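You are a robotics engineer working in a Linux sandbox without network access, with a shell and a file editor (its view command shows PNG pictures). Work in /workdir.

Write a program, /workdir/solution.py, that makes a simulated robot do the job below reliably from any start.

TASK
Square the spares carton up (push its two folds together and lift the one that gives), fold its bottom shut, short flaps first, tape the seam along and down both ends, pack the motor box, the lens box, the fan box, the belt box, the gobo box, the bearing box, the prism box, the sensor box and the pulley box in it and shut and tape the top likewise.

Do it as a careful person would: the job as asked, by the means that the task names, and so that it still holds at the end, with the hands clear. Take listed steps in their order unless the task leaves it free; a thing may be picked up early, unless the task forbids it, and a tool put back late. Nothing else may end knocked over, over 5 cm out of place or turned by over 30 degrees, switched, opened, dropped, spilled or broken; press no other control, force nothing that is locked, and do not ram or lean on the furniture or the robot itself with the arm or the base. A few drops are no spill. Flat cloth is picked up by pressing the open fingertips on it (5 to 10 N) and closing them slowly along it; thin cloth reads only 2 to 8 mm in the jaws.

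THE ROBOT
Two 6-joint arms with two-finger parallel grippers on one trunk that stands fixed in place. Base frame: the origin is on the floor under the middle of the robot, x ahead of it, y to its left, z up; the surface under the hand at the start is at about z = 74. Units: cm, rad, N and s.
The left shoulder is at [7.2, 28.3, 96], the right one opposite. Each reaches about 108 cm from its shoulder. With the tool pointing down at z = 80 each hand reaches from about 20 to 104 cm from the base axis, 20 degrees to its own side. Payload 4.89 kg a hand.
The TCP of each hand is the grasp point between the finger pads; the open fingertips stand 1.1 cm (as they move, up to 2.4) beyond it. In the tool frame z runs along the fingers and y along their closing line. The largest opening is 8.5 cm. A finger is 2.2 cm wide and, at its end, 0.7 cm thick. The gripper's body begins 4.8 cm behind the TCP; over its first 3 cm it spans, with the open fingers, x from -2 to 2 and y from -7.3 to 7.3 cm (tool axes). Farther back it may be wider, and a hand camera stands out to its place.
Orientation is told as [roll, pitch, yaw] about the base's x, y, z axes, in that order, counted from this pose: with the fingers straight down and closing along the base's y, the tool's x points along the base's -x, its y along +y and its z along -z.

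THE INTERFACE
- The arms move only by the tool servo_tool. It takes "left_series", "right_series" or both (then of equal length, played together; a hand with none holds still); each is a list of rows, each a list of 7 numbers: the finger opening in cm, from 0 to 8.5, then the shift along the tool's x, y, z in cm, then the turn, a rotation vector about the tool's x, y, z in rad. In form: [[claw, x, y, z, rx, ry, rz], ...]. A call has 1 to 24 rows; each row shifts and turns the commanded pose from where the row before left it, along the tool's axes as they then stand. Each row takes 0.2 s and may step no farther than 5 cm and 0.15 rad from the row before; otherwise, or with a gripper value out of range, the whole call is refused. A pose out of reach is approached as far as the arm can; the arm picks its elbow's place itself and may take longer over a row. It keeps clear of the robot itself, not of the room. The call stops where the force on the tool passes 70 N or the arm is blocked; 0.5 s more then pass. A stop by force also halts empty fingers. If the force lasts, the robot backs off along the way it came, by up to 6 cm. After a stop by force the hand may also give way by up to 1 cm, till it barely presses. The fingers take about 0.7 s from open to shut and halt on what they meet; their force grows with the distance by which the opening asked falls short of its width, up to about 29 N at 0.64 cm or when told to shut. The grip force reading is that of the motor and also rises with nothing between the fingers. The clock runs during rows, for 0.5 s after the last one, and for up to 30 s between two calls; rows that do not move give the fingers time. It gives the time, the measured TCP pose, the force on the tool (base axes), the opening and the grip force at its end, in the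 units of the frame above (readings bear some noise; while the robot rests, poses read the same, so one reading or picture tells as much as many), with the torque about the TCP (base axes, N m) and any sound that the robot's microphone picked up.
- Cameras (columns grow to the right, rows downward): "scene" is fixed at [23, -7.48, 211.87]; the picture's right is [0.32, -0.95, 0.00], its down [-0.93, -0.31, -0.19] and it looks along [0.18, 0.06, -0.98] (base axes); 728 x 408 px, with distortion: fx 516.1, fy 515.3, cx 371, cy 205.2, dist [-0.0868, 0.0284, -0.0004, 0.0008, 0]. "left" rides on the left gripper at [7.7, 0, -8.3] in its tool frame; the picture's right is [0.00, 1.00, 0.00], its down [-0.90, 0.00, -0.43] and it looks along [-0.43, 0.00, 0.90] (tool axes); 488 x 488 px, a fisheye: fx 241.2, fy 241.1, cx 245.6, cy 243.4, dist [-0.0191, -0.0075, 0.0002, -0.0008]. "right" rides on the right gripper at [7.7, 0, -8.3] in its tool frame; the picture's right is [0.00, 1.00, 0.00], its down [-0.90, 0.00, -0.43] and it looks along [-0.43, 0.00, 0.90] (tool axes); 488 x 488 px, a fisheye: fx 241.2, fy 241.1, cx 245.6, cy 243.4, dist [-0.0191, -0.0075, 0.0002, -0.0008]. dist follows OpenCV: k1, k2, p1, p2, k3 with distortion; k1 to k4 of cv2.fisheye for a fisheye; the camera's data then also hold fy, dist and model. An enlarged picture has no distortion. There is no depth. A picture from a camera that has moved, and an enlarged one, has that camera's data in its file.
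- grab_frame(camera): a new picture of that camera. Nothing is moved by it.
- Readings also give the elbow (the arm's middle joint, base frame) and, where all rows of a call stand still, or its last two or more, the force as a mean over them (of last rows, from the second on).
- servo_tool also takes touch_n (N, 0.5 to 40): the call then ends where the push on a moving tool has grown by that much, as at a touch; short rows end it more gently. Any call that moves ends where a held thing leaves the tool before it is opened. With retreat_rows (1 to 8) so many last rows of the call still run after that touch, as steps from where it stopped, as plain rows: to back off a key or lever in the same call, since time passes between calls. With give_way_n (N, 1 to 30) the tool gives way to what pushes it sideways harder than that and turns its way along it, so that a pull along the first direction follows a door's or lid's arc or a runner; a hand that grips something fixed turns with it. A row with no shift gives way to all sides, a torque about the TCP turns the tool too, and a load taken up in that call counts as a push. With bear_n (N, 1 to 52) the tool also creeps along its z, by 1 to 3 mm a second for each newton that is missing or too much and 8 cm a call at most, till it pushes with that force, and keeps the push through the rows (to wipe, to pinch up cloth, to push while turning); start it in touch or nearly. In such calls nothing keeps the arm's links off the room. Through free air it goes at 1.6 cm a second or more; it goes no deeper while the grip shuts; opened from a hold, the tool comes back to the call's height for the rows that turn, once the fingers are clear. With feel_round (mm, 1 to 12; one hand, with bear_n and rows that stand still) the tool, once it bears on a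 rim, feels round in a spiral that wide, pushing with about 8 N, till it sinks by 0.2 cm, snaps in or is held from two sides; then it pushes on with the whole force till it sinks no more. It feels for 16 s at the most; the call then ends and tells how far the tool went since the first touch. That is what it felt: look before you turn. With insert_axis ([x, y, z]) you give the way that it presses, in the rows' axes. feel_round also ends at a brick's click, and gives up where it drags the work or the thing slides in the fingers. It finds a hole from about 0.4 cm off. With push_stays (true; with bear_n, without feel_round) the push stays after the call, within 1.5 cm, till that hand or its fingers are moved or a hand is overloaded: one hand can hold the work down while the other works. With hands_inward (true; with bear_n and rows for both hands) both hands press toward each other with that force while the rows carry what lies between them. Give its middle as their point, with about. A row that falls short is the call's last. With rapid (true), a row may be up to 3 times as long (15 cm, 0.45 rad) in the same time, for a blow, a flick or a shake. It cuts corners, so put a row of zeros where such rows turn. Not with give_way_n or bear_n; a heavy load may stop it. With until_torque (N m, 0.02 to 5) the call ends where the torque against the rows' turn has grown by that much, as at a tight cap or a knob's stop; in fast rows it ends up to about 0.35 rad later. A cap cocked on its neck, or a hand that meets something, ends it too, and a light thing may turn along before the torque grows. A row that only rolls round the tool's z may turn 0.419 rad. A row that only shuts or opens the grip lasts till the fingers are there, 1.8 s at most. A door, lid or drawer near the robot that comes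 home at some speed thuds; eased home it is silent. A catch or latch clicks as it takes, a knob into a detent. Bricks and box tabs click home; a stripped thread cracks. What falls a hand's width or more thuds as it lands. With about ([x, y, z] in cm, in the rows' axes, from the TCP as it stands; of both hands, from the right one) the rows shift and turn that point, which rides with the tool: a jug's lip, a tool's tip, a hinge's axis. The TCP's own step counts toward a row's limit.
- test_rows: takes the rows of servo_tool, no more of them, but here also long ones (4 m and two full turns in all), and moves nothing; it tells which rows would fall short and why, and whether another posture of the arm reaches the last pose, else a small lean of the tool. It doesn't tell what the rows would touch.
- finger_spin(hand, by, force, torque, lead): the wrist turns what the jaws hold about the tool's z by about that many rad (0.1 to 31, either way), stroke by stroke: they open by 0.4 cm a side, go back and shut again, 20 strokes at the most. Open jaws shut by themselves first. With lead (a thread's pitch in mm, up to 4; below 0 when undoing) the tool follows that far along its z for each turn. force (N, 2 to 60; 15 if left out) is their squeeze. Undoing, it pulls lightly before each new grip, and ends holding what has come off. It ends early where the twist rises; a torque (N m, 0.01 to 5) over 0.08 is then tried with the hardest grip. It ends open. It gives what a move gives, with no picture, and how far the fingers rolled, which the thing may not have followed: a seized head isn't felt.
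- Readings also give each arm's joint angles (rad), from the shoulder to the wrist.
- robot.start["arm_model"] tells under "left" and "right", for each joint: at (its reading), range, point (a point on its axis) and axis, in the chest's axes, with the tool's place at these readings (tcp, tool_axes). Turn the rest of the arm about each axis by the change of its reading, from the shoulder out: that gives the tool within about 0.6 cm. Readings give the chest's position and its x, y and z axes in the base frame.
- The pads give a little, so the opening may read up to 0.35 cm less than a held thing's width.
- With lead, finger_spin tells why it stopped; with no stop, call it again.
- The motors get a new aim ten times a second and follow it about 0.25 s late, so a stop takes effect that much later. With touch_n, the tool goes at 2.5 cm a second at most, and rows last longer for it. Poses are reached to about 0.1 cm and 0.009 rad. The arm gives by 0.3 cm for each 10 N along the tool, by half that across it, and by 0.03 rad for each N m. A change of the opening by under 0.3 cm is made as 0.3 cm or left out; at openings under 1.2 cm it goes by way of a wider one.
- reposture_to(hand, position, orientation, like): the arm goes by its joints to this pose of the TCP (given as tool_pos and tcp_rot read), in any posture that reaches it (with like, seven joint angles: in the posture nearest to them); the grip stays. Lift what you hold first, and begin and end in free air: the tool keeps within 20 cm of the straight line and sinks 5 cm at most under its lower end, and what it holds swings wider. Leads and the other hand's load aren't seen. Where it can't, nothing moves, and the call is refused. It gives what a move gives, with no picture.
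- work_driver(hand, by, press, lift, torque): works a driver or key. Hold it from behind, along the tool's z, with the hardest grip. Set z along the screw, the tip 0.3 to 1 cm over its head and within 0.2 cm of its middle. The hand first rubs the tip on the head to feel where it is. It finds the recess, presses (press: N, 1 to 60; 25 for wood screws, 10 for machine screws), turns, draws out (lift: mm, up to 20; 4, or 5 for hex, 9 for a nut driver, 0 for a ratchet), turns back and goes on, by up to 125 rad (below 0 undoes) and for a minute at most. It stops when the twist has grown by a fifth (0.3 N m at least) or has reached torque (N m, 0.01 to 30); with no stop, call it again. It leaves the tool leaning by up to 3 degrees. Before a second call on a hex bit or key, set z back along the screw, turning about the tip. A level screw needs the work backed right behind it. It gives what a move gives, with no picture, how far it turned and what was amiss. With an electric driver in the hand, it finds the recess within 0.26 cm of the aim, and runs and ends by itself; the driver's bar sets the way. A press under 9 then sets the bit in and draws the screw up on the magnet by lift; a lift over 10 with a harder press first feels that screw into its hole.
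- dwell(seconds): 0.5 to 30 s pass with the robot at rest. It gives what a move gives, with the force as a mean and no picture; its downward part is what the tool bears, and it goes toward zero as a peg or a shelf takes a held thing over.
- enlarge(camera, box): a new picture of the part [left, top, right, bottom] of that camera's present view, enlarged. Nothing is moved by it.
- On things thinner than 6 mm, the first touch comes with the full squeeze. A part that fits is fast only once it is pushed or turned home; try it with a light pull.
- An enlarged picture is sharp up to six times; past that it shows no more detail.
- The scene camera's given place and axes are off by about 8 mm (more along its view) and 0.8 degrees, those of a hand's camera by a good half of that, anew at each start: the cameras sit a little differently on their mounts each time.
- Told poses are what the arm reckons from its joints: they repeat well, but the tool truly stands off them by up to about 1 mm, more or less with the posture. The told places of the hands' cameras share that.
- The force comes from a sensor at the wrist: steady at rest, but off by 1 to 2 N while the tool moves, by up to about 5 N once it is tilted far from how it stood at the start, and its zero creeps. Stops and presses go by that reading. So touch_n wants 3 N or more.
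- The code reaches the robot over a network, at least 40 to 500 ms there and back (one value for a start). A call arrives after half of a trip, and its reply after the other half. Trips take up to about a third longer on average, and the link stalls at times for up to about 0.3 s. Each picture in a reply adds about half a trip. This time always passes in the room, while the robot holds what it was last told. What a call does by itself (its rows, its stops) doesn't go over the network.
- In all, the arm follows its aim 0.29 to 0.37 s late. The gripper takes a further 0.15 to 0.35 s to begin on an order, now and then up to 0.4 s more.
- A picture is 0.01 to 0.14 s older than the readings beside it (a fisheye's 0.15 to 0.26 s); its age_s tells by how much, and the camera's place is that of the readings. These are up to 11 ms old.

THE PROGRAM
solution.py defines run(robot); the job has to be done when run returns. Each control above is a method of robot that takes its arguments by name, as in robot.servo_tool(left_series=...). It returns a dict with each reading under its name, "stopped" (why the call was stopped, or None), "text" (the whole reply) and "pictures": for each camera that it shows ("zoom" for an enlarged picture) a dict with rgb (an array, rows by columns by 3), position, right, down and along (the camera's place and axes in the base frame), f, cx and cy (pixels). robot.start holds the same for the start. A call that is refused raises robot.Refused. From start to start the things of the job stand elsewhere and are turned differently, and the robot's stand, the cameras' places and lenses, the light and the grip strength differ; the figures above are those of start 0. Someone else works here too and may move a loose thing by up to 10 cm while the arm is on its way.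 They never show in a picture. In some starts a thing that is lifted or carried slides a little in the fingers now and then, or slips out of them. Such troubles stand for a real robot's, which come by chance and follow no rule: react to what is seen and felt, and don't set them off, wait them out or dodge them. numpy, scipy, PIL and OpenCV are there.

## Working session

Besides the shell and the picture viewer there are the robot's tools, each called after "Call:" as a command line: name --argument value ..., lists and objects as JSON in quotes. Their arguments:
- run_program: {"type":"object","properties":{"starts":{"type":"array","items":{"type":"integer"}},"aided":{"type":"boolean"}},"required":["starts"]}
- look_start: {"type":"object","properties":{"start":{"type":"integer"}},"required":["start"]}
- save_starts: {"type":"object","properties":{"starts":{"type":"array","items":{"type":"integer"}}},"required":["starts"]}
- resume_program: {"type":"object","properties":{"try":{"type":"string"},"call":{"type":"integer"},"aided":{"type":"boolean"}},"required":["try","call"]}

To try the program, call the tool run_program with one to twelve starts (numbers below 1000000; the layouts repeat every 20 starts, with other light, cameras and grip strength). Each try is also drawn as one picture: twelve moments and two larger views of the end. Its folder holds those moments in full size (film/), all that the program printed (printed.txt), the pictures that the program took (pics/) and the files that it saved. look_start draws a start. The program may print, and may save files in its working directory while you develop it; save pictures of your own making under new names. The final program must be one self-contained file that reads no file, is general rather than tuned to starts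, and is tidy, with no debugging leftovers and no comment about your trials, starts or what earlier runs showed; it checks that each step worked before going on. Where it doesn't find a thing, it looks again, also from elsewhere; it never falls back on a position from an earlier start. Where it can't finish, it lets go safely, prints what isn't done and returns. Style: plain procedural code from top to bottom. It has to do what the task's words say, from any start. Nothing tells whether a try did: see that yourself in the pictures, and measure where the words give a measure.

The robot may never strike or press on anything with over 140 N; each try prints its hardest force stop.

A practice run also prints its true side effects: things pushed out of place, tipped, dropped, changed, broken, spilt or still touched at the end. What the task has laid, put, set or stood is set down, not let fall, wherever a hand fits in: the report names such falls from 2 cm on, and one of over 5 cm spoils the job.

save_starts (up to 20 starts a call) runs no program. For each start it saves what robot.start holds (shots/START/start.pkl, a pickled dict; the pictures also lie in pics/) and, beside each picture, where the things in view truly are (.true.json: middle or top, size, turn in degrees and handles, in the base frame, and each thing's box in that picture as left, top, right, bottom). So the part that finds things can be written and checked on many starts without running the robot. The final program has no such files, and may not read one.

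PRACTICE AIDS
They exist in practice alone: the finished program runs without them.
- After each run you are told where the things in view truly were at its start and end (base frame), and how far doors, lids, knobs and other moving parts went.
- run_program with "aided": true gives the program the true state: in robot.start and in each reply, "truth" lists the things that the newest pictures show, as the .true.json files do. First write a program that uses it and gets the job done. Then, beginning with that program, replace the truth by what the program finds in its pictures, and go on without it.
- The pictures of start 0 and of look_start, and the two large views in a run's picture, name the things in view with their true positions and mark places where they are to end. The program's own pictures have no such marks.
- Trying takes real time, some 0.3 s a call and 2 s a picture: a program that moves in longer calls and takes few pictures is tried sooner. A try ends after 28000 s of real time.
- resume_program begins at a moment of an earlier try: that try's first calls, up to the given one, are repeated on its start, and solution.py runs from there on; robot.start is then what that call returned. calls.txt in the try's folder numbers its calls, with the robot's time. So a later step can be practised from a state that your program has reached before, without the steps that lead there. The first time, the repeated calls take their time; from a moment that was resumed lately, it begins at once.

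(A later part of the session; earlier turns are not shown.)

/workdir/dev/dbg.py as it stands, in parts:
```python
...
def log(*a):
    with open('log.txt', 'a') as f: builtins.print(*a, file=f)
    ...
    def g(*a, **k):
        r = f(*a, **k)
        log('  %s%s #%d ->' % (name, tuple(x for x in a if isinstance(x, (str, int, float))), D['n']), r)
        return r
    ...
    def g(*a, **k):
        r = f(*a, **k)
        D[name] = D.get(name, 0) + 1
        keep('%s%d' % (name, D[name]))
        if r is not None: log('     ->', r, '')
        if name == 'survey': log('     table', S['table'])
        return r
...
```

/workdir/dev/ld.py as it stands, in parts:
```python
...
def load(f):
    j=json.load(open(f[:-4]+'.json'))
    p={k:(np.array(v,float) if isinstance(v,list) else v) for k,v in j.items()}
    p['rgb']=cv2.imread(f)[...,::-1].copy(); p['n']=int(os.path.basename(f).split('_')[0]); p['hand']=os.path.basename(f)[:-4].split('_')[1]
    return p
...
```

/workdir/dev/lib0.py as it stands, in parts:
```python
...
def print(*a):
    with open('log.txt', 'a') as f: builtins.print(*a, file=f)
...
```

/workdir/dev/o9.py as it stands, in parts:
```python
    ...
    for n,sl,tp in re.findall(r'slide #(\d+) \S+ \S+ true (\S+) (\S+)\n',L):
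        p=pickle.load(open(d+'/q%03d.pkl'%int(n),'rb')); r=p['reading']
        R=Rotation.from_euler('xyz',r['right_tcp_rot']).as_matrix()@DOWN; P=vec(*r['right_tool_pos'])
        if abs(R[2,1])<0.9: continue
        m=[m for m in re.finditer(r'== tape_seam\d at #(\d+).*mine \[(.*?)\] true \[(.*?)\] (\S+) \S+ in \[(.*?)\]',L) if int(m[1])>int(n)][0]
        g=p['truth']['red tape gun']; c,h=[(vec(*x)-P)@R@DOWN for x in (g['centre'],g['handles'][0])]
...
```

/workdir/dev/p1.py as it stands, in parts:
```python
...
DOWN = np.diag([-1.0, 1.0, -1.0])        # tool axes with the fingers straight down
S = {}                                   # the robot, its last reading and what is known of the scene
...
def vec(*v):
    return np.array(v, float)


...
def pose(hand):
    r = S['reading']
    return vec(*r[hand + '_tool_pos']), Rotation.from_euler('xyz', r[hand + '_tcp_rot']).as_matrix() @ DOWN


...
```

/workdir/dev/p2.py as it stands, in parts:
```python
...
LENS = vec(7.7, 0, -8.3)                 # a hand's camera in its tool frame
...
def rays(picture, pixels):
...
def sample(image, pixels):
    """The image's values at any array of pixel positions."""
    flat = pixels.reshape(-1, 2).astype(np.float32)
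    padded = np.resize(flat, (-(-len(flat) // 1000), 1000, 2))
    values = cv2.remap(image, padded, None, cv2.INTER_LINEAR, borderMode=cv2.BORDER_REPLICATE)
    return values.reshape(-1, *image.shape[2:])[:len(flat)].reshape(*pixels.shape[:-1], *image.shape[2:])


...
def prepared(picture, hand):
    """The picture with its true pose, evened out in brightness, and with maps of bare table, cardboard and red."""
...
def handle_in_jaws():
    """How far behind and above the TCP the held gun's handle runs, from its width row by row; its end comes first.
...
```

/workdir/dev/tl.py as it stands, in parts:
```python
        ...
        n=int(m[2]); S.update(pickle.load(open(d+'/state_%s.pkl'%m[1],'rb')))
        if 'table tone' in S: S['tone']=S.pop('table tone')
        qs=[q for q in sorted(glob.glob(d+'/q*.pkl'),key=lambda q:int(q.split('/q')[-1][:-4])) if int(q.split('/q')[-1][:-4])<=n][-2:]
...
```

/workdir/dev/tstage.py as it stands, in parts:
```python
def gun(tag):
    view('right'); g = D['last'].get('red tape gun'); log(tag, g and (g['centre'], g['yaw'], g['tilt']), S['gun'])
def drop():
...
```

View /tmp/m.png

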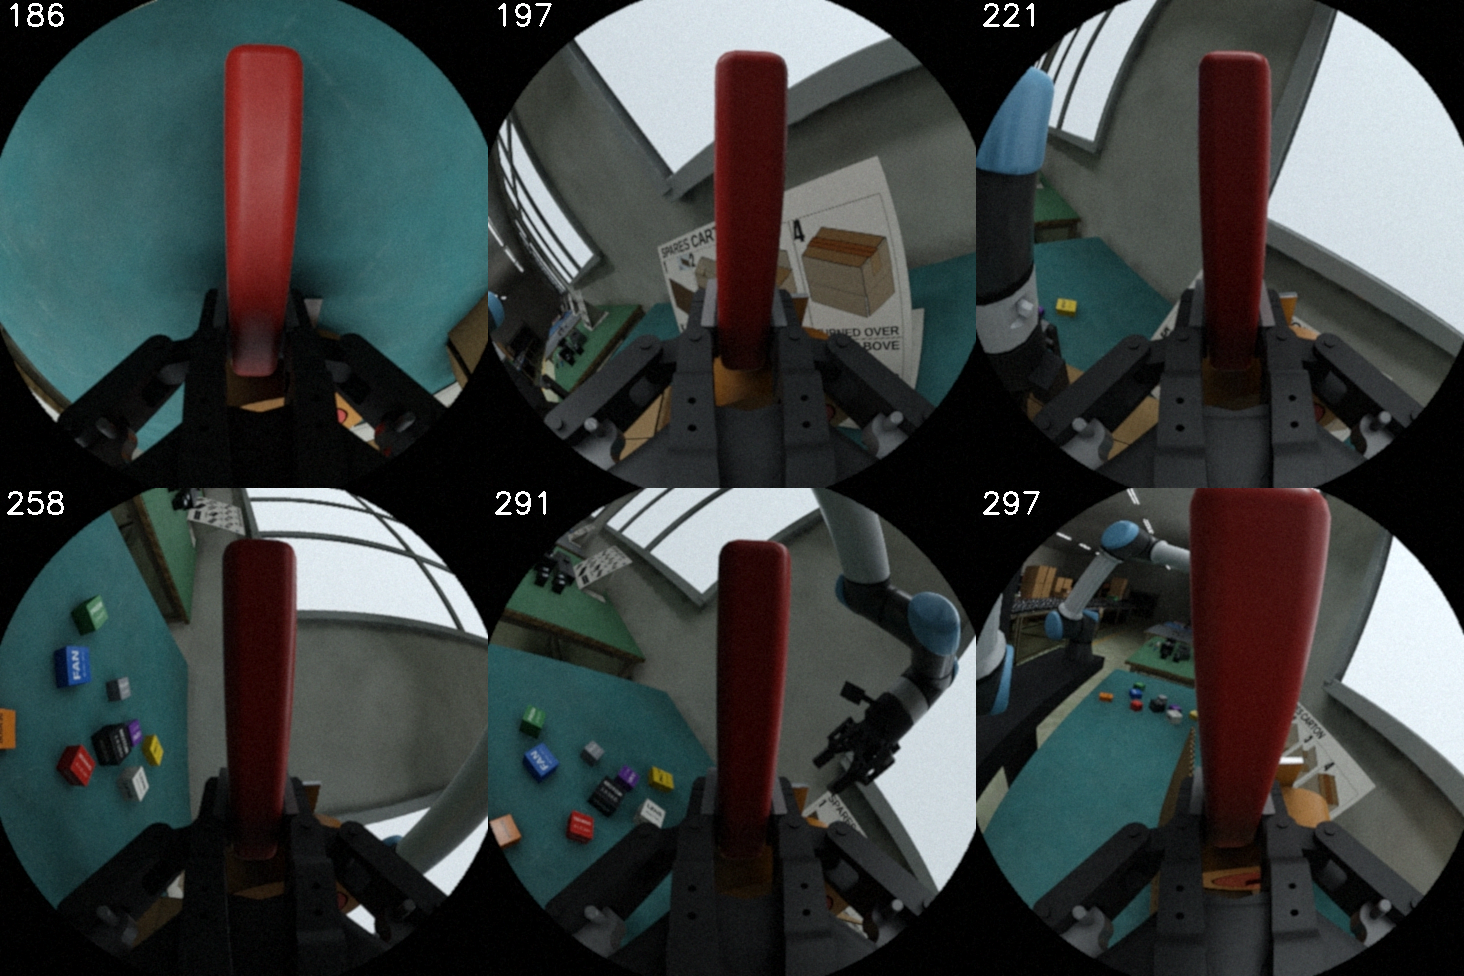

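```bash
cd /workdir/dev; cat rs.py; cat t2.py | cut -c1-200; cat tf.py
```

```text
# python3 rs.py RUN TAG -> st.py with BLOB, N0 ; prints the call to resume at
import sys,glob,zlib,base64,re
d=sorted(glob.glob('/workdir/runs/'+sys.argv[1]+'*'))[-1]
n=int(re.findall(r'== %s at #(\d+)'%sys.argv[2],open(d+'/log.txt').read())[-1])
open('/workdir/dev/st.py','w').write('BLOB=%r\nN0=%d\n'%(base64.b64encode(zlib.compress(open(d+'/state_%s.pkl'%sys.argv[2],'rb').read())),n)); print(d,n)
def run(robot):
    restore(robot,BLOB,N0); instrument()
    try:
        see_slide(); globals()['_tw']=turn_wrist
        globals()['turn_wrist']=lambda a,b: a==TAPING and _tw(a,b)
        tape_seam(); put_gun_back(); fetch_gun(); look_at_carton([block(*OUTER,0,S['top'])]); is_taped(5)
    except Exception: log(traceback.format_exc())
_run = run
def run(robot):
    for t in robot.start.get('truth') or []: D['T'][t['name']] = t
    instrument()
    try: _run(robot); log('END #%d' % D['n'])
    except Exception: log(traceback.format_exc())
```

```bash
cd /workdir/dev; python3 - <<'E'
import glob,re
tot=0
for f in sorted(glob.glob('/workdir/runs/*/log.txt')):
    T=open(f).read().split('\n')
    cur=None
    for l in T:
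        if l.startswith('     roll #'):
            if re.search(r' 11\.3,-?[\d.]+@1\d\d',l):
                cur=[f.split('/')[3],l.split()[1],[]]
            if cur: cur[2].append(len(re.findall(r'\dr( |$)',l)))
        if cur and (l.startswith('== tape_seam') or l.startswith('END')):
            tot+=1
            if sum(cur[2][:3])<5 or cur[2][0]==0: print(cur)
            cur=None
print(tot)
E
```

```text
['059_start1', '#647', [1, 1, 1, 1, 0, 1, 1]]
['059_start3', '#641', [1, 1, 1, 1, 0, 1, 1]]
['059_start5', '#649', [1, 1, 1, 1, 0, 1, 1]]
['064_start106', '#614', [1, 1, 1, 1, 0, 1, 1]]
['073_start125', '#280', [4]]
['078_start122', '#266', [4]]
['089_start108', '#223', [4]]
['110_start214', '#217', [0, 0, 0, 0, 0]]
134
```

```bash
cd /workdir/dev; sed -n '/^def handle_in_jaws/,/^def [a-z_]*(/p' p2.py; grep -n '^def ' p2.py; cat h1.py; cat ld.py; cat h3.py
```

```text
def handle_in_jaws():
    """How far behind and above the TCP the held gun's handle runs, from its width row by row; its end comes first.

    None if hardly any of it stands out behind the jaws."""
    v, R = view('right'), pose('right')[1]
    labels = cv2.connectedComponents((v['red'] > 0.5).astype(np.uint8))[1]
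    counts = np.bincount(labels[80:260, 220:270].ravel(), minlength=2)[1:]
    handle = labels == counts.argmax() + 1
    lines = (handle.sum(1) > 40).argmax() + np.arange(15, 120)
    lines = lines[lines < 295]
    if counts.max() < 300 or len(lines) < 20:
        return None
    sides = []
    for border, out in ((handle[lines].argmax(1), -1), (handle.shape[1] - handle[lines, ::-1].argmax(1), 1)):
        columns = border[:, None] - 0.5 + out * np.arange(-3.5, 7)
        profile = sample(v['smooth'], np.stack(np.broadcast_arrays(columns, lines[:, None]), -1))
        weights = np.linalg.norm(np.diff(profile, axis=1), axis=-1) ** 4 + 1e-6
        rim = np.average(columns[:, 1:] - out / 2, axis=1, weights=weights)
        ray = rays(v, np.column_stack([rim, lines - 15 * (lines == lines[0])])) @ R
        sides.append(ray / ray[:, 2:])
    depths = 2.2 / np.maximum(sides[1][:, 1] - sides[0][:, 1], 0.05)
    depths[0] = np.median(depths[1:16])
    points = LENS + (sides[0] + sides[1]) / 2 * depths[:, None]
    return points[:, 0], -points[:, 2]


def table_map(views):
13:def corrected(picture, error):
21:def project(picture, points):
30:def rays(picture, pixels):
39:def in_view(picture, pixels):
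45:def sample(image, pixels):
53:def level_grid(centre, half, per_cm):
59:def mount_error(pictures, centre):
96:def tones(rgb):
102:def ramp(values, zero, one):
106:def prepared(picture, hand):
118:def photo(hand):
124:def view(hand):
128:def viewpoint(at, yaw, lean, distance):
136:def placed(points, poses):
144:def own_frame(points, at):
149:def distance_to(points, at, length, width):
154:def contrasts(views, layer, outlines, poses, offset):
167:def fit(views, layer, outlines, guess, reach, swing, coarsest=2.0):
183:def edge(a, b, normal, count):
188:def joined(edges):
192:def rectangle(length, width, z, count=6):
198:def silhouette(v, at, corners, count=7):
211:def block(length, width, low, high):
216:def centred(views, corners, at):
233:def fit_block(views, corners, guess, reach, swing):
240:def find_flat(views, guess, reach, swing):
256:def find_gun(views, guess, reach, swing):
271:def shown(views, layer, points):
283:def find_fallen_gun(views):
310:def handle_in_jaws():
336:def table_map(views):
348:def room(mask):
353:def room_at(mask, points):
357:def under(at, length, width):
363:def colour_at(views, points):
372:def colour_gap(colour, name):
380:def is_box(views, name, at, size):
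386:def find_boxes(views, names, hidden):
415:def fit_box(views, name, near, reach, contrast=0.5):
from ld import *
import ld
N=[int(a) for a in sys.argv[2:]]
P=pics(sys.argv[1])
Cl=np.column_stack([(0,1,0),(-0.90,0,-0.43),(-0.43,0,0.90)]).astype(float)
Cl/=np.linalg.norm(Cl,axis=0)
def go_(n):
    p=[q for q in P if q['n']==n and q['hand']=='right'][0]
    C=np.column_stack([p['right'],p['down'],p['along']]); R=C@Cl.T
    ld.view=lambda h: prepared(p,h)
    ld.pose=lambda h:(p['position']-R@LENS,R)
    return ld.handle_in_jaws(), p['position']-R@LENS
S['reading']={'right_finger_gap':2.1}
S['handle']=go_(N[0])[0]
print(S['handle'][0][[0,1,-1]],S['handle'][1][[0,1,-1]])
for n in N[1:]:
    h,p=go_(n); ld.see_slide(); print(n,S.get('slide'),p, h and (h[0][[0,1,-1]],h[1][[0,1,-1]]))
import glob,json,numpy as np,cv2,sys,os
exec(''.join(open('/workdir/dev/p%d.py'%i).read() for i in range(1,6)))
def load(f):
    j=json.load(open(f[:-4]+'.json'))
    p={k:(np.array(v,float) if isinstance(v,list) else v) for k,v in j.items()}
    p['rgb']=cv2.imread(f)[...,::-1].copy(); p['n']=int(os.path.basename(f).split('_')[0]); p['hand']=os.path.basename(f)[:-4].split('_')[1]
    return p
def pics(run):
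    d=glob.glob('/workdir/runs/'+run+'*')[0]
    P=[load(f) for f in sorted(glob.glob(d+'/pics/*.png'),key=lambda f:int(os.path.basename(f).split('_')[0])) if 'scene' not in f and not os.path.basename(f).startswith('000')]
    S.update(table=74.0,mount={},tone={})
    for h,middle in HALVES.items():
        ps=[p for p in P if p['hand']==h][:7]
        S['mount'][h]=mount_error(ps,above(middle,1))
        outer = level_grid(above(middle + (0, 8 if h == 'left' else -20), 0), 16, 1)
        S['tone'][h] = np.median(tones(sample(ps[0]['rgb'], project(ps[0], outer))), axis=(0, 1))
    return P
def V(P,a,b): return [prepared(p,p['hand']) for p in P if a<=p['n']<=b]
np.set_printoptions(precision=2,suppress=True)
from ld import *
import ld
def check(P,n,top):
    S['top']=top
    prev=sorted([p for p in P if p['n']<n],key=lambda p:p['n'])[-2:]
    S['carton'],sc=fit_block([prepared(p,p['hand']) for p in prev],block(*OUTER,0,top),vec(50,-15,-55),12,30)
    spots = [(s, 0) for s in range(-10, 11, 2)] + [(s, -z) for s in (-END, END) for z in (1, 2, 3, 4)]
    points = np.array([[on_carton(s, w, z) for w in (-1.3, 0, 1.3, -5, 5)] for s, z in spots])
    out=[]
    for v,hidden_end in zip(V(P,n,n+1),(END,-END)):
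        orange = tones(sample(v['smooth'], project(v, points))) @ (1, -1)
        visible = [s != hidden_end for s, _ in spots]
        out.append((np.median(orange[:, :3], axis=1) - orange[:, 3:].mean(1)) * visible)
    return np.array(out)
if __name__=='__main__':
    np.set_printoptions(linewidth=200)
    P=pics('103_start306')
    for n in (457,619,779): print(n); print(check(P,n,ONE_END_SHUT))
```

```bash
cd /workdir/dev; grep -h 'slide #' ../runs/*/log.txt | wc -l; for f in ../runs/1*/log.txt ../runs/09[6-9]*/log.txt; do n=$(grep -c 'slide #.*true .' $f); [ $n -gt 0 ] && echo "$(echo $f | cut -d/ -f3): $(grep 'slide #.*true .' $f | awk '{printf "%s/%s ", $4, $7}')"; done | cut -c1-260
```

```text
536
101_start212: 3.1/2.1 2.1/2.3 2.2/2.5 2.4/3.5 1.4/2.1 1.2/0.4 1.0/1.2 1.9/1.3 4.2/3.3 3.1/2.9 3.1/3.3 2.8/3.8 1.0/2.9 2.0/2.0 1.8/1.8 2.6/1.4 
101_start214: -0.4/-1.3 -1.5/-1.6 -1.6/-1.0 -2.6/-1.1 -2.6/-2.0 -3.9/-3.1 -3.8/-3.3 -3.1/-3.0 -0.8/-0.9 -1.2/-1.2 -1.1/-1.2 -2.2/-0.8 -1.5/-1.3 -1.6/-0.7 -1.5/-1.2 -1.1/-1.5 
101_start217: 0.3/-1.1 -1.4/-0.6 -1.1/-0.6 -1.5/-0.3 -1.5/-1.0 -2.6/-1.4 -2.6/-1.6 -1.9/-2.1 1.2/-0.4 -1.0/-0.8 -0.4/-0.7 -1.0/-0.5 -0.8/-0.9 -1.1/-0.8 -1.2/-0.6 3.1/1.5 
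101_start218: -0.1/-1.2 -2.0/-1.1 -1.6/-1.1 -1.9/-1.3 -2.1/-1.5 -3.6/-3.3 -1.4/-1.0 -0.1/-1.1 -0.3/0.3 -1.8/-0.2 -1.3/0.3 -1.6/0.5 -1.3/0.5 -1.5/0.4 -1.6/0.3 -1.1/0.3 
102_start218: -0.2/-0.8 -1.6/-1.1 -1.2/-1.2 -1.5/-0.4 -1.4/-1.0 -2.7/-2.0 -2.7/-2.3 -1.6/-2.3 
104_start306: 2.5/2.4 2.7/3.1 5.9/6.2 
105_start306: 2.6/2.4 2.7/2.3 
106_start306: 2.6/2.4 2.7/2.7 3.2/3.5 3.7/4.0 3.9/4.0 4.5/4.6 
107_start306: 2.6/2.4 2.7/2.8 
108_start306: 2.6/2.4 3.0/2.5 
109_start306: 2.6/2.4 2.6/3.1 5.2/5.3 4.8/4.3 4.9/4.2 4.9/5.1 5.4/4.7 
110_start127: 4.5/3.7 4.2/4.1 4.3/4.3 7.7/7.7 7.0/6.2 6.7/6.3 6.9/6.5 17.8/15.3 3.8/3.5 3.5/3.6 3.5/3.3 13.8/12.4 13.8/12.2 13.8/11.9 13.7/11.8 14.7/12.4 
110_start130: 7.1/5.8 6.8/6.2 6.7/5.9 6.6/5.8 10.4/8.6 10.4/8.4 10.3/8.4 10.2/8.1 4.0/2.7 3.2/2.7 3.3/3.2 2.8/3.7 3.3/2.7 2.6/2.2 2.2/2.2 2.7/2.1 
110_start132: 3.2/2.5 2.8/3.0 2.7/2.9 6.7/6.3 6.1/5.2 5.8/4.9 6.0/5.4 6.1/5.1 3.7/3.3 3.1/3.6 3.1/2.9 6.2/5.6 6.5/6.5 6.7/6.0 6.9/6.4 7.1/7.1 
110_start210: 3.9/2.7 2.5/2.9 2.2/2.6 2.3/2.6 2.0/1.6 1.1/0.7 0.8/0.4 1.2/0.8 3.8/3.3 2.9/2.9 3.2/3.2 2.5/3.1 2.8/2.5 2.1/1.6 1.8/1.9 2.4/1.3 
110_start214: -2.8/-0.4 -3.8/-1.0 -5.2/-0.5 -5.1/-0.8 -2.9/0.1 -4.4/-1.5 -4.4/-3.9 18.9/18.4 
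110_start306: 6.7/5.7 5.8/4.7 5.8/5.5 11.3/10.2 11.2/10.1 12.4/10.6 12.4/10.7 5.3/4.5 4.1/4.5 4.3/4.7 7.0/6.7 7.2/6.2 6.9/6.4 11.2/9.8 11.3/10.0 1.1/-0.3 -0.5/0.1 0.2/0.1 0.5/1.7 0.9/0.8 1.2/0.2 3.3/3.4 3.9/3.5 
096_start131: -0.3/1.8 -6.4/1.3 -1.5/1.9 1.5/1.4 
097_start200: -0.2/-0.2 -2.1/-1.1 -2.0/-0.8 -2.0/-0.6 -2.7/-1.1 -4.7/-3.1 -4.3/-2.5 -3.6/-2.8 0.0/2.2 0.0/2.3 0.0/2.6 -0.6/-0.6 -2.1/-0.8 -2.0/-0.6 -1.7/-0.8 -1.3/-0.8 -2.5/-1.0 -2.2/-0.8 -1.4/-0.5 
097_start201: 0.3/-1.0 -1.9/-1.4 -1.9/-1.5 -2.8/-1.1 -2.4/-1.6 -3.4/-2.7 -3.6/-2.8 -2.8/-2.3 -1.0/-1.0 -1.9/-0.8 -1.9/-0.9 -3.3/-0.9 -1.9/-1.3 -2.1/-1.2 -2.1/-0.9 -0.9/-1.6 
097_start202: 0.8/-0.4 -0.8/-0.6 -0.9/-0.3 -1.2/-0.1 -1.5/-1.1 -2.7/-2.6 -2.8/-2.1 -1.6/-2.2 1.2/0.2 -0.4/-0.1 -0.4/-0.0 -1.0/0.7 -0.3/-0.5 -0.9/-0.7 -1.1/-1.1 0.5/-1.0 
097_start203: -0.1/-1.6 -1.2/-1.2 -1.3/-0.5 -2.2/-1.0 -1.7/-1.8 -2.7/-2.9 -2.9/-2.6 -1.8/-3.1 -0.8/-1.6 -1.5/-1.1 -1.5/-1.0 -2.3/-0.9 -1.5/-0.9 -1.7/-1.2 -1.8/-1.3 -1.0/-1.6 
097_start204: 1.7/2.5 0.0/2.3 0.1/1.9 9.9/10.2 8.2/8.6 7.2/8.3 9.5/9.8 10.6/9.9 4.2/2.7 2.6/3.1 2.7/3.1 3.2/3.5 3.6/2.9 3.0/2.4 2.7/2.9 4.5/2.6 
097_start205: 1.6/0.2 -0.2/0.6 0.0/0.4 0.4/0.7 0.2/0.0 -1.4/-1.4 -1.9/-1.6 0.3/-1.6 2.1/0.7 0.4/1.3 0.8/0.5 0.6/0.3 0.9/0.8 0.0/0.3 -0.4/0.0 1.2/-0.5 
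097_start206: -0.8/0.3 -2.4/0.6 -1.8/0.6 -2.8/0.2 -3.2/-0.6 -4.1/-1.8 -4.9/-2.8 -2.9/-2.4 1.8/0.9 0.6/1.3 1.0/0.6 0.5/1.3 0.7/1.4 0.5/0.7 0.4/0.5 0.9/0.7 
097_start207: 2.7/1.5 0.7/1.7 0.8/0.8 0.7/1.3 0.4/0.6 -0.8/-0.7 -1.4/-0.7 -0.3/-0.5 2.4/1.1 0.6/1.2 0.8/0.9 0.9/1.2 0.6/0.5 0.0/-0.1 -0.6/-0.1 1.0/-0.1 
097_start208: 2.5/1.0 0.6/0.6 0.7/0.9 0.7/1.3 0.5/0.2 -0.6/-0.4 -0.8/-0.2 1.2/-0.9 1.1/-0.8 5.3/5.2 5.4/5.4 5.7/5.3 8.2/7.0 8.2/7.3 7.9/7.0 9.0/7.0 
097_start209: 2.4/2.3 2.0/2.1 2.1/1.8 1.9/2.4 1.7/1.9 1.3/1.1 0.9/1.7 1.0/1.5 3.5/3.0 3.1/3.0 3.2/3.1 3.4/3.9 3.0/2.9 2.4/2.5 2.2/2.3 2.4/2.1 
097_start210: 3.0/1.6 1.4/1.7 1.4/1.8 1.0/2.1 0.8/1.1 -0.3/-0.3 1.5/2.1 2.0/1.9 3.8/2.7 2.8/2.8 2.8/2.9 2.4/3.3 2.9/2.2 1.8/1.5 1.2/1.4 2.1/1.5 
097_start211: 2.7/1.3 1.7/1.8 1.6/1.9 1.0/1.8 1.5/1.5 0.2/0.1 0.1/-0.2 0.7/0.3 2.7/1.9 2.2/1.8 2.2/1.9 1.5/2.7 1.7/1.9 1.3/1.1 1.2/1.1 1.4/0.7 
```

```bash
cd /workdir/dev; cat > h4.py <<'E'
from ld import *
import ld,pickle,re
def load_q(d,n):
    p=pickle.load(open(d+'/q%03d.pkl'%n,'rb'))
    return {k:(np.array(x) if isinstance(x,list) and k!='truth' else x) for k,x in p.items()}
def cases(first=97):
  for f in sorted(glob.glob('/workdir/runs/*/log.txt')):
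    d=os.path.dirname(f)
    if int(f.split('/')[3][:3])<first: continue
    T=open(f).read()
    qs=sorted(int(q.split('/q')[-1][:-4]) for q in glob.glob(d+'/q*.pkl'))
    for m in re.finditer(r'== (take_gun\d) at #(\d+)',T):
        st=pickle.load(open(d+'/state_%s.pkl'%m[1],'rb'))
        if 'table tone' in st: st['tone']=st.pop('table tone')
        n=int(m[2]); i=qs.index(max(q for q in qs if q<=n))
        e=re.search(r'== tape_seam\d at #(\d+)',T[m.end():]); e=int(e[1]) if e else n
        yield d,st,[q for q in qs[i-1:] if q<=e]
def true_of(p):
    S['reading']=p['reading']; g=(p['truth'] or {}).get('red tape gun')
    if not g: return None
    P,R=pose('right'); c,h=[(vec(*x)-P)@R@DOWN for x in (g['centre'],g['handles'][0])]
    return c,h,np.degrees(np.arctan((h[2]-c[2]-0.025)/9.35))
if __name__=='__main__':
  for d,st,qs in cases():
    S.update(st); out=[]
    for q in qs[:5]:
        p=load_q(d,q)
        if p['cam']!='right': continue
        t=true_of(p); ld.view=lambda h: prepared(p,h)
        hj=ld.handle_in_jaws()
        if hj is None or t is None: out.append('-'); continue
        b,u=hj
        out.append('[up %.2f end %.2f | h %.2f c %.2f t %.1f]'%(np.median(u),b[0],t[1][2],t[0][2],t[2]))
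    print(d.split('/')[-1][:12],*out)
E
python3 h4.py | cut -c1-250
```

```text
097_start200 - [up 0.86 end 10.49 | h 0.11 c 0.06 t 0.2] [up 0.83 end 10.43 | h 0.03 c 0.04 t -0.2] [up 0.56 end 10.49 | h -0.03 c 0.13 t -1.1] [up 0.58 end 10.39 | h 0.01 c 0.12 t -0.8]
097_start200 - [up 0.86 end 10.63 | h 0.10 c 0.06 t 0.1] - - -
097_start200 - [up 0.84 end 10.76 | h 0.09 c 0.06 t 0.0] [up 0.76 end 10.62 | h 0.02 c 0.09 t -0.6] [up 0.52 end 10.73 | h 0.01 c 0.12 t -0.8] [up 0.58 end 10.66 | h 0.04 c 0.10 t -0.6]
097_start201 - [up 1.08 end 10.51 | h 0.14 c 0.12 t 0.0] [up 1.11 end 10.50 | h -0.00 c 0.13 t -1.0] [up 0.81 end 10.51 | h -0.03 c 0.19 t -1.4] [up 0.81 end 10.52 | h -0.06 c 0.17 t -1.5]
097_start201 - [up 1.12 end 10.72 | h 0.17 c 0.09 t 0.4] [up 0.94 end 10.67 | h 0.01 c 0.15 t -1.0] [up 0.83 end 10.69 | h 0.02 c 0.12 t -0.8] [up 0.82 end 10.69 | h -0.01 c 0.11 t -0.9]
097_start202 - [up 1.37 end 10.99 | h 0.11 c 0.07 t 0.1] [up 1.50 end 10.81 | h 0.09 c 0.12 t -0.4] [up 1.24 end 10.95 | h 0.05 c 0.12 t -0.6] [up 1.24 end 10.91 | h 0.09 c 0.11 t -0.3]
097_start202 - [up 1.39 end 11.01 | h 0.14 c 0.10 t 0.1] [up 1.58 end 10.89 | h 0.13 c 0.07 t 0.2] [up 1.33 end 10.95 | h 0.05 c 0.04 t -0.1] [up 1.33 end 10.95 | h 0.07 c 0.05 t -0.0]
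097_start203 - [up 1.11 end 11.25 | h 0.11 c 0.11 t -0.1] [up 1.08 end 11.18 | h -0.07 c 0.17 t -1.6] [up 0.91 end 11.23 | h -0.06 c 0.12 t -1.2] [up 0.91 end 11.25 | h 0.06 c 0.11 t -0.5]
097_start203 - [up 1.16 end 11.33 | h 0.16 c 0.12 t 0.1] [up 1.04 end 11.30 | h -0.05 c 0.18 t -1.6] [up 0.92 end 11.31 | h -0.04 c 0.12 t -1.1] [up 0.91 end 11.28 | h 0.00 c 0.15 t -1.0]
097_start204 - [up 1.62 end 11.19 | h 0.12 c 0.07 t 0.2] [up 1.87 end 10.89 | h 0.08 c -0.35 t 2.5] [up 1.63 end 11.00 | h 0.02 c -0.38 t 2.3] [up 1.63 end 11.00 | h 0.03 c -0.30 t 1.9]
097_start204 - [up 1.59 end 11.19 | h 0.09 c 0.07 t -0.0] [up 2.21 end 10.96 | h 0.41 c -0.06 t 2.7] [up 2.00 end 11.01 | h 0.40 c -0.14 t 3.1] [up 2.02 end 11.00 | h 0.36 c -0.17 t 3.1]
097_start205 - [up 1.69 end 11.23 | h 0.14 c 0.10 t 0.1] [up 1.94 end 11.15 | h 0.12 c 0.06 t 0.2] [up 1.67 end 11.17 | h 0.20 c 0.08 t 0.6] [up 1.70 end 11.19 | h 0.13 c 0.04 t 0.4]
097_start205 - [up 1.66 end 11.28 | h 0.08 c 0.06 t -0.0] [up 1.99 end 11.21 | h 0.16 c 0.02 t 0.7] [up 1.73 end 11.11 | h 0.19 c -0.05 t 1.3] [up 1.79 end 11.19 | h 0.14 c 0.04 t 0.5]
097_start206 - [up 1.39 end 11.15 | h 0.05 c 0.03 t -0.0] [up 1.26 end 10.95 | h -0.16 c -0.23 t 0.3] [up 1.05 end 10.90 | h -0.15 c -0.27 t 0.6] [up 1.10 end 10.99 | h -0.14 c -0.26 t 0.6]
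097_start206 - [up 1.42 end 11.38 | h 0.09 c 0.05 t 0.1] [up 1.72 end 11.25 | h 0.22 c 0.04 t 0.9] [up 1.50 end 11.28 | h 0.21 c -0.03 t 1.3] [up 1.58 end 11.28 | h 0.16 c 0.04 t 0.6]
097_start207 - [up 1.03 end 10.80 | h 0.10 c 0.05 t 0.2] [up 1.41 end 10.60 | h 0.19 c -0.08 t 1.5] [up 1.14 end 10.74 | h 0.26 c -0.05 t 1.7] [up 1.15 end 10.75 | h 0.13 c -0.02 t 0.8]
097_start207 - [up 0.97 end 10.87 | h 0.05 c 0.03 t -0.0] [up 1.34 end 10.70 | h 0.20 c -0.00 t 1.1] [up 1.06 end 10.81 | h 0.13 c -0.09 t 1.2] [up 1.08 end 10.76 | h 0.12 c -0.05 t 0.9]
097_start208 - [up 1.03 end 11.12 | h 0.12 c 0.08 t 0.1] [up 1.41 end 10.88 | h 0.18 c -0.01 t 1.0] [up 1.12 end 11.09 | h 0.15 c 0.02 t 0.6] [up 1.12 end 11.08 | h 0.17 c -0.01 t 0.9]
097_start208 - [up 1.02 end 11.33 | h 0.09 c 0.04 t 0.1] [up 1.19 end 11.34 | h 0.02 c 0.13 t -0.8] [up 1.85 end 10.86 | h 0.58 c -0.28 t 5.2] [up 1.86 end 10.85 | h 0.61 c -0.29 t 5.4]
097_start209 - [up 1.98 end 11.13 | h 0.11 c 0.07 t 0.1] [up 2.36 end 10.96 | h 0.35 c -0.05 t 2.3] [up 2.29 end 10.98 | h 0.31 c -0.06 t 2.1] [up 2.30 end 10.97 | h 0.30 c -0.02 t 1.8]
097_start209 - [up 1.95 end 11.19 | h 0.09 c 0.06 t 0.1] [up 2.51 end 10.90 | h 0.43 c -0.09 t 3.0] [up 2.44 end 10.96 | h 0.39 c -0.12 t 3.0] [up 2.45 end 10.96 | h 0.38 c -0.16 t 3.1]
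097_start210 - [up 0.01 end 10.80 | h 0.14 c 0.12 t 0.0] [up 0.39 end 10.67 | h 0.28 c -0.00 t 1.6] [up 0.22 end 10.70 | h 0.27 c -0.04 t 1.7] [up 0.23 end 10.70 | h 0.21 c -0.11 t 1.8]
097_start210 - [up -0.07 end 10.84 | h 0.09 c 0.11 t -0.3] [up 0.49 end 10.63 | h 0.36 c -0.11 t 2.7] [up 0.34 end 10.68 | h 0.34 c -0.14 t 2.8] [up 0.36 end 10.69 | h 0.32 c -0.18 t 2.9]
097_start211 - [up 1.43 end 10.57 | h 0.11 c 0.09 t -0.0] [up 1.81 end 10.40 | h 0.25 c 0.02 t 1.3] [up 1.67 end 10.43 | h 0.19 c -0.12 t 1.8] [up 1.67 end 10.43 | h 0.24 c -0.09 t 1.9]
097_start211 - [up 1.43 end 10.59 | h 0.12 c 0.10 t -0.0] [up 1.84 end 10.44 | h 0.24 c -0.10 t 1.9] [up 1.75 end 10.43 | h 0.21 c -0.11 t 1.8] [up 1.76 end 10.43 | h 0.29 c -0.04 t 1.9]
101_start212 - [up 1.51 end 11.36 | h 0.13 c 0.08 t 0.1] [up 1.99 end 11.18 | h 0.30 c -0.07 t 2.1] [up 1.84 end 11.03 | h 0.27 c -0.14 t 2.3] [up 1.86 end 11.16 | h 0.30 c -0.13 t 2.5]
101_start212 - [up 1.47 end 11.50 | h 0.10 c 0.07 t -0.0] [up 2.12 end 11.25 | h 0.35 c -0.22 t 3.3] [up 1.98 end 11.11 | h 0.36 c -0.14 t 2.9] [up 1.97 end 11.10 | h 0.43 c -0.14 t 3.3]
101_start214 - [up 1.23 end 10.59 | h 0.10 c 0.12 t -0.3] [up 1.18 end 10.55 | h -0.02 c 0.17 t -1.3] [up 1.01 end 10.56 | h -0.09 c 0.14 t -1.6] [up 0.99 end 10.56 | h -0.02 c 0.11 t -1.0]
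101_start214 - [up 1.25 end 10.64 | h 0.12 c 0.15 t -0.3] [up 1.13 end 10.60 | h 0.02 c 0.14 t -0.9] [up 1.06 end 10.56 | h -0.02 c 0.15 t -1.2] [up 1.07 end 10.60 | h -0.02 c 0.16 t -1.2]
101_start217 - [up 0.45 end 10.59 | h 0.15 c 0.10 t 0.1] [up 0.49 end 10.54 | h 0.01 c 0.16 t -1.1] [up 0.24 end 10.67 | h 0.03 c 0.10 t -0.6] [up 0.28 end 10.65 | h 0.04 c 0.12 t -0.6]
101_start217 - [up 0.38 end 10.66 | h 0.09 c 0.11 t -0.3] [up 0.56 end 10.54 | h 0.02 c 0.07 t -0.4] [up 0.23 end 10.70 | h 0.01 c 0.12 t -0.8] [up 0.32 end 10.59 | h 0.06 c 0.16 t -0.7]
101_start218 - [up 0.80 end 11.24 | h 0.11 c 0.09 t -0.0] [up 0.78 end 11.12 | h -0.11 c 0.07 t -1.2] [up 0.52 end 11.15 | h -0.03 c 0.14 t -1.1] [up 0.54 end 11.20 | h -0.04 c 0.11 t -1.1]
101_start218 - [up 0.81 end 11.33 | h 0.14 c 0.14 t -0.2] [up 0.76 end 11.03 | h -0.17 c -0.25 t 0.3] [up 0.55 end 11.09 | h -0.15 c -0.14 t -0.2] [up 0.60 end 11.12 | h -0.09 c -0.16 t 0.3]
102_start218 [up 0.81 end 11.35 | h 0.12 c 0.12 t -0.2] [up 0.77 end 11.18 | h -0.07 c 0.04 t -0.8] [up 0.57 end 11.26 | h -0.05 c 0.10 t -1.1] [up 0.61 end 11.26 | h -0.07 c 0.10 t -1.2] [up 0.57 end 11.35 | h 0.09 c 0.12 t -0.4]
110_start127 [up 1.90 end 11.41 | h 0.12 c 0.11 t -0.1] [up 2.61 end 11.07 | h 0.45 c -0.17 t 3.7] [up 2.57 end 11.11 | h 0.51 c -0.19 t 4.1] [up 2.59 end 11.09 | h 0.55 c -0.19 t 4.3] [up 3.12 end 10.71 | h 0.78 c -0.50 t 7.7]
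110_start127 [up 1.93 end 11.17 | h 0.12 c 0.10 t 0.0] [up 2.51 end 10.87 | h 0.46 c -0.14 t 3.5] [up 2.47 end 10.93 | h 0.46 c -0.15 t 3.6] [up 2.46 end 10.87 | h 0.45 c -0.11 t 3.3] [up 4.10 end 10.08 | h 1.23 c -0.84 t 12.4]
110_start130 [up 1.26 end 10.56 | h 0.11 c 0.13 t -0.3] [up 2.33 end 9.92 | h 0.60 c -0.37 t 5.8] [up 2.24 end 9.90 | h 0.69 c -0.36 t 6.2] [up 2.17 end 9.92 | h 0.67 c -0.32 t 5.9] [up 2.19 end 9.91 | h 0.64 c -0.34 t 5.8]
110_start130 [up 1.28 end 10.66 | h 0.10 c 0.08 t -0.0] [up 1.85 end 10.33 | h 0.37 c -0.10 t 2.7] [up 1.77 end 10.37 | h 0.37 c -0.10 t 2.7] [up 1.78 end 10.41 | h 0.35 c -0.19 t 3.2] [up 1.70 end 10.42 | h 0.46 c -0.18 t 3.7]
110_start132 [up 1.68 end 11.27 | h 0.12 c 0.07 t 0.2] [up 2.20 end 11.04 | h 0.34 c -0.10 t 2.5] [up 2.12 end 11.01 | h 0.31 c -0.20 t 3.0] [up 2.09 end 10.99 | h 0.34 c -0.16 t 2.9] [up 2.73 end 10.63 | h 0.66 c -0.40 t 6.3]
110_start132 [up 1.72 end 11.28 | h 0.15 c 0.11 t 0.1] [up 2.33 end 11.04 | h 0.37 c -0.19 t 3.3] [up 2.21 end 11.04 | h 0.42 c -0.19 t 3.6] [up 2.19 end 11.00 | h 0.31 c -0.18 t 2.9] [up 2.70 end 10.70 | h 0.64 c -0.31 t 5.6]
110_start210 [up -0.04 end 10.78 | h 0.12 c 0.11 t -0.1] [up 0.54 end 10.60 | h 0.40 c -0.07 t 2.7] [up 0.33 end 10.61 | h 0.36 c -0.14 t 2.9] [up 0.26 end 10.59 | h 0.33 c -0.12 t 2.6] [up 0.28 end 10.60 | h 0.31 c -0.13 t 2.6]
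110_start210 [up -0.01 end 10.90 | h 0.13 c 0.11 t -0.0] [up 0.56 end 10.68 | h 0.46 c -0.09 t 3.3] [up 0.43 end 10.73 | h 0.38 c -0.12 t 2.9] [up 0.47 end 10.69 | h 0.36 c -0.18 t 3.2] [up 0.36 end 10.72 | h 0.37 c -0.16 t 3.1]
110_start214 [up 1.33 end 10.61 | h 0.15 c 0.11 t 0.1] [up 0.93 end 10.55 | h -0.29 c -0.25 t -0.4] [up 0.77 end 10.52 | h -0.35 c -0.21 t -1.0] [up 0.58 end 10.52 | h -0.29 c -0.23 t -0.5] [up 0.60 end 10.57 | h -0.26 c -0.16 t -0.8]
110_start306 [up 1.05 end 11.16 | h 0.16 c 0.14 t 0.0] [up 2.09 end 10.51 | h 0.67 c -0.28 t 5.7] [up 1.90 end 10.53 | h 0.59 c -0.21 t 4.7] [up 1.96 end 10.51 | h 0.69 c -0.24 t 5.5] [up 2.72 end 10.02 | h 1.07 c -0.64 t 10.2]
110_start306 [up 1.06 end 11.28 | h 0.15 c 0.13 t -0.0] [up 1.89 end 10.90 | h 0.55 c -0.21 t 4.5] [up 1.67 end 10.96 | h 0.56 c -0.21 t 4.5] [up 1.75 end 10.95 | h 0.57 c -0.22 t 4.7] [up 2.14 end 10.61 | h 0.80 c -0.33 t 6.7]
110_start306 [up 1.05 end 11.32 | h 0.13 c 0.08 t 0.1] [up 1.20 end 10.90 | h 0.15 c 0.17 t -0.3] [up 0.97 end 10.81 | h 0.18 c 0.13 t 0.1] [up 1.08 end 10.90 | h 0.15 c 0.11 t 0.1] [up 1.12 end 10.80 | h 0.30 c -0.00 t 1.7]
```

```bash
cd /workdir/dev; cat > h5.py <<'E'
from h4 import *
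def profile(v,R,last=300):
    labels = cv2.connectedComponents((v['red'] > 0.5).astype(np.uint8))[1]
    counts = np.bincount(labels[80:260, 220:270].ravel(), minlength=2)[1:]
    handle = labels == counts.argmax() + 1
    lines = (handle.sum(1) > 40).argmax() + np.arange(15, 300)
    lines = lines[lines < last]
    if counts.max() < 300 or len(lines) < 20: return None
    sides = []
    for border, out in ((handle[lines].argmax(1), -1), (handle.shape[1] - handle[lines, ::-1].argmax(1), 1)):
        columns = border[:, None] - 0.5 + out * np.arange(-3.5, 7)
        profile = sample(v['smooth'], np.stack(np.broadcast_arrays(columns, lines[:, None]), -1))
        weights = np.linalg.norm(np.diff(profile, axis=1), axis=-1) ** 4 + 1e-6
        rim = np.average(columns[:, 1:] - out / 2, axis=1, weights=weights)
        ray = rays(v, np.column_stack([rim, lines - 15 * (lines == lines[0])])) @ R
        sides.append(ray / ray[:, 2:])
    depths = 2.2 / np.maximum(sides[1][:, 1] - sides[0][:, 1], 0.05)
    depths[0] = np.median(depths[1:16])
    points = LENS + (sides[0] + sides[1]) / 2 * depths[:, None]
    return points[:, 0], -points[:, 2], lines
if __name__=='__main__':
  data=[]
  for d,st,qs in cases(96):
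    S.update(st); seq=[]
    for q in qs:
        p=load_q(d,q)
        if p['cam']!='right' or abs(p['reading']['right_finger_gap']-2.1)>0.4: continue
        t=true_of(p)
        if t is None: continue
        seq.append((q,profile(prepared(p,'right'),pose('right')[1]),t))
    data.append((d,seq))
  pickle.dump(data,open('/tmp/hd.pkl','wb')); print(len(data),sum(len(s) for d,s in data))
E
python3 h5.py; python3 - <<'E'
import pickle,numpy as np,cv2
D=pickle.load(open('/tmp/hd.pkl','rb'))
W=np.full((1200,1600,3),255,np.uint8)
sel=[x for x in D if any(k in x[0] for k in ('110_start214','110_start130','097_start206','110_start210','096_start131','097_start203','097_start208'))][:12]
for k,(d,seq) in enumerate(sel):
    ox,oy=k%4*400,k//4*400
    cv2.putText(W,d[14:],(ox+5,oy+15),0,0.5,(0,0,0),1)
    for i,(q,h,t) in enumerate(seq[:6]):
        if h is None: continue
        col=[(0,0,0),(255,0,0),(0,160,0),(0,0,255),(200,0,200),(0,160,200)][i]
        pts=np.column_stack([ox+20+h[0]*30,oy+300-h[1]*80]).astype(np.int32)
        cv2.polylines(W,[pts],False,col,1); cv2.putText(W,'%.1f'%t[2],(ox+10+i*55,oy+380),0,0.5,col,1)
cv2.imwrite('/tmp/m.png',W)
E
```

```text
46 407
```

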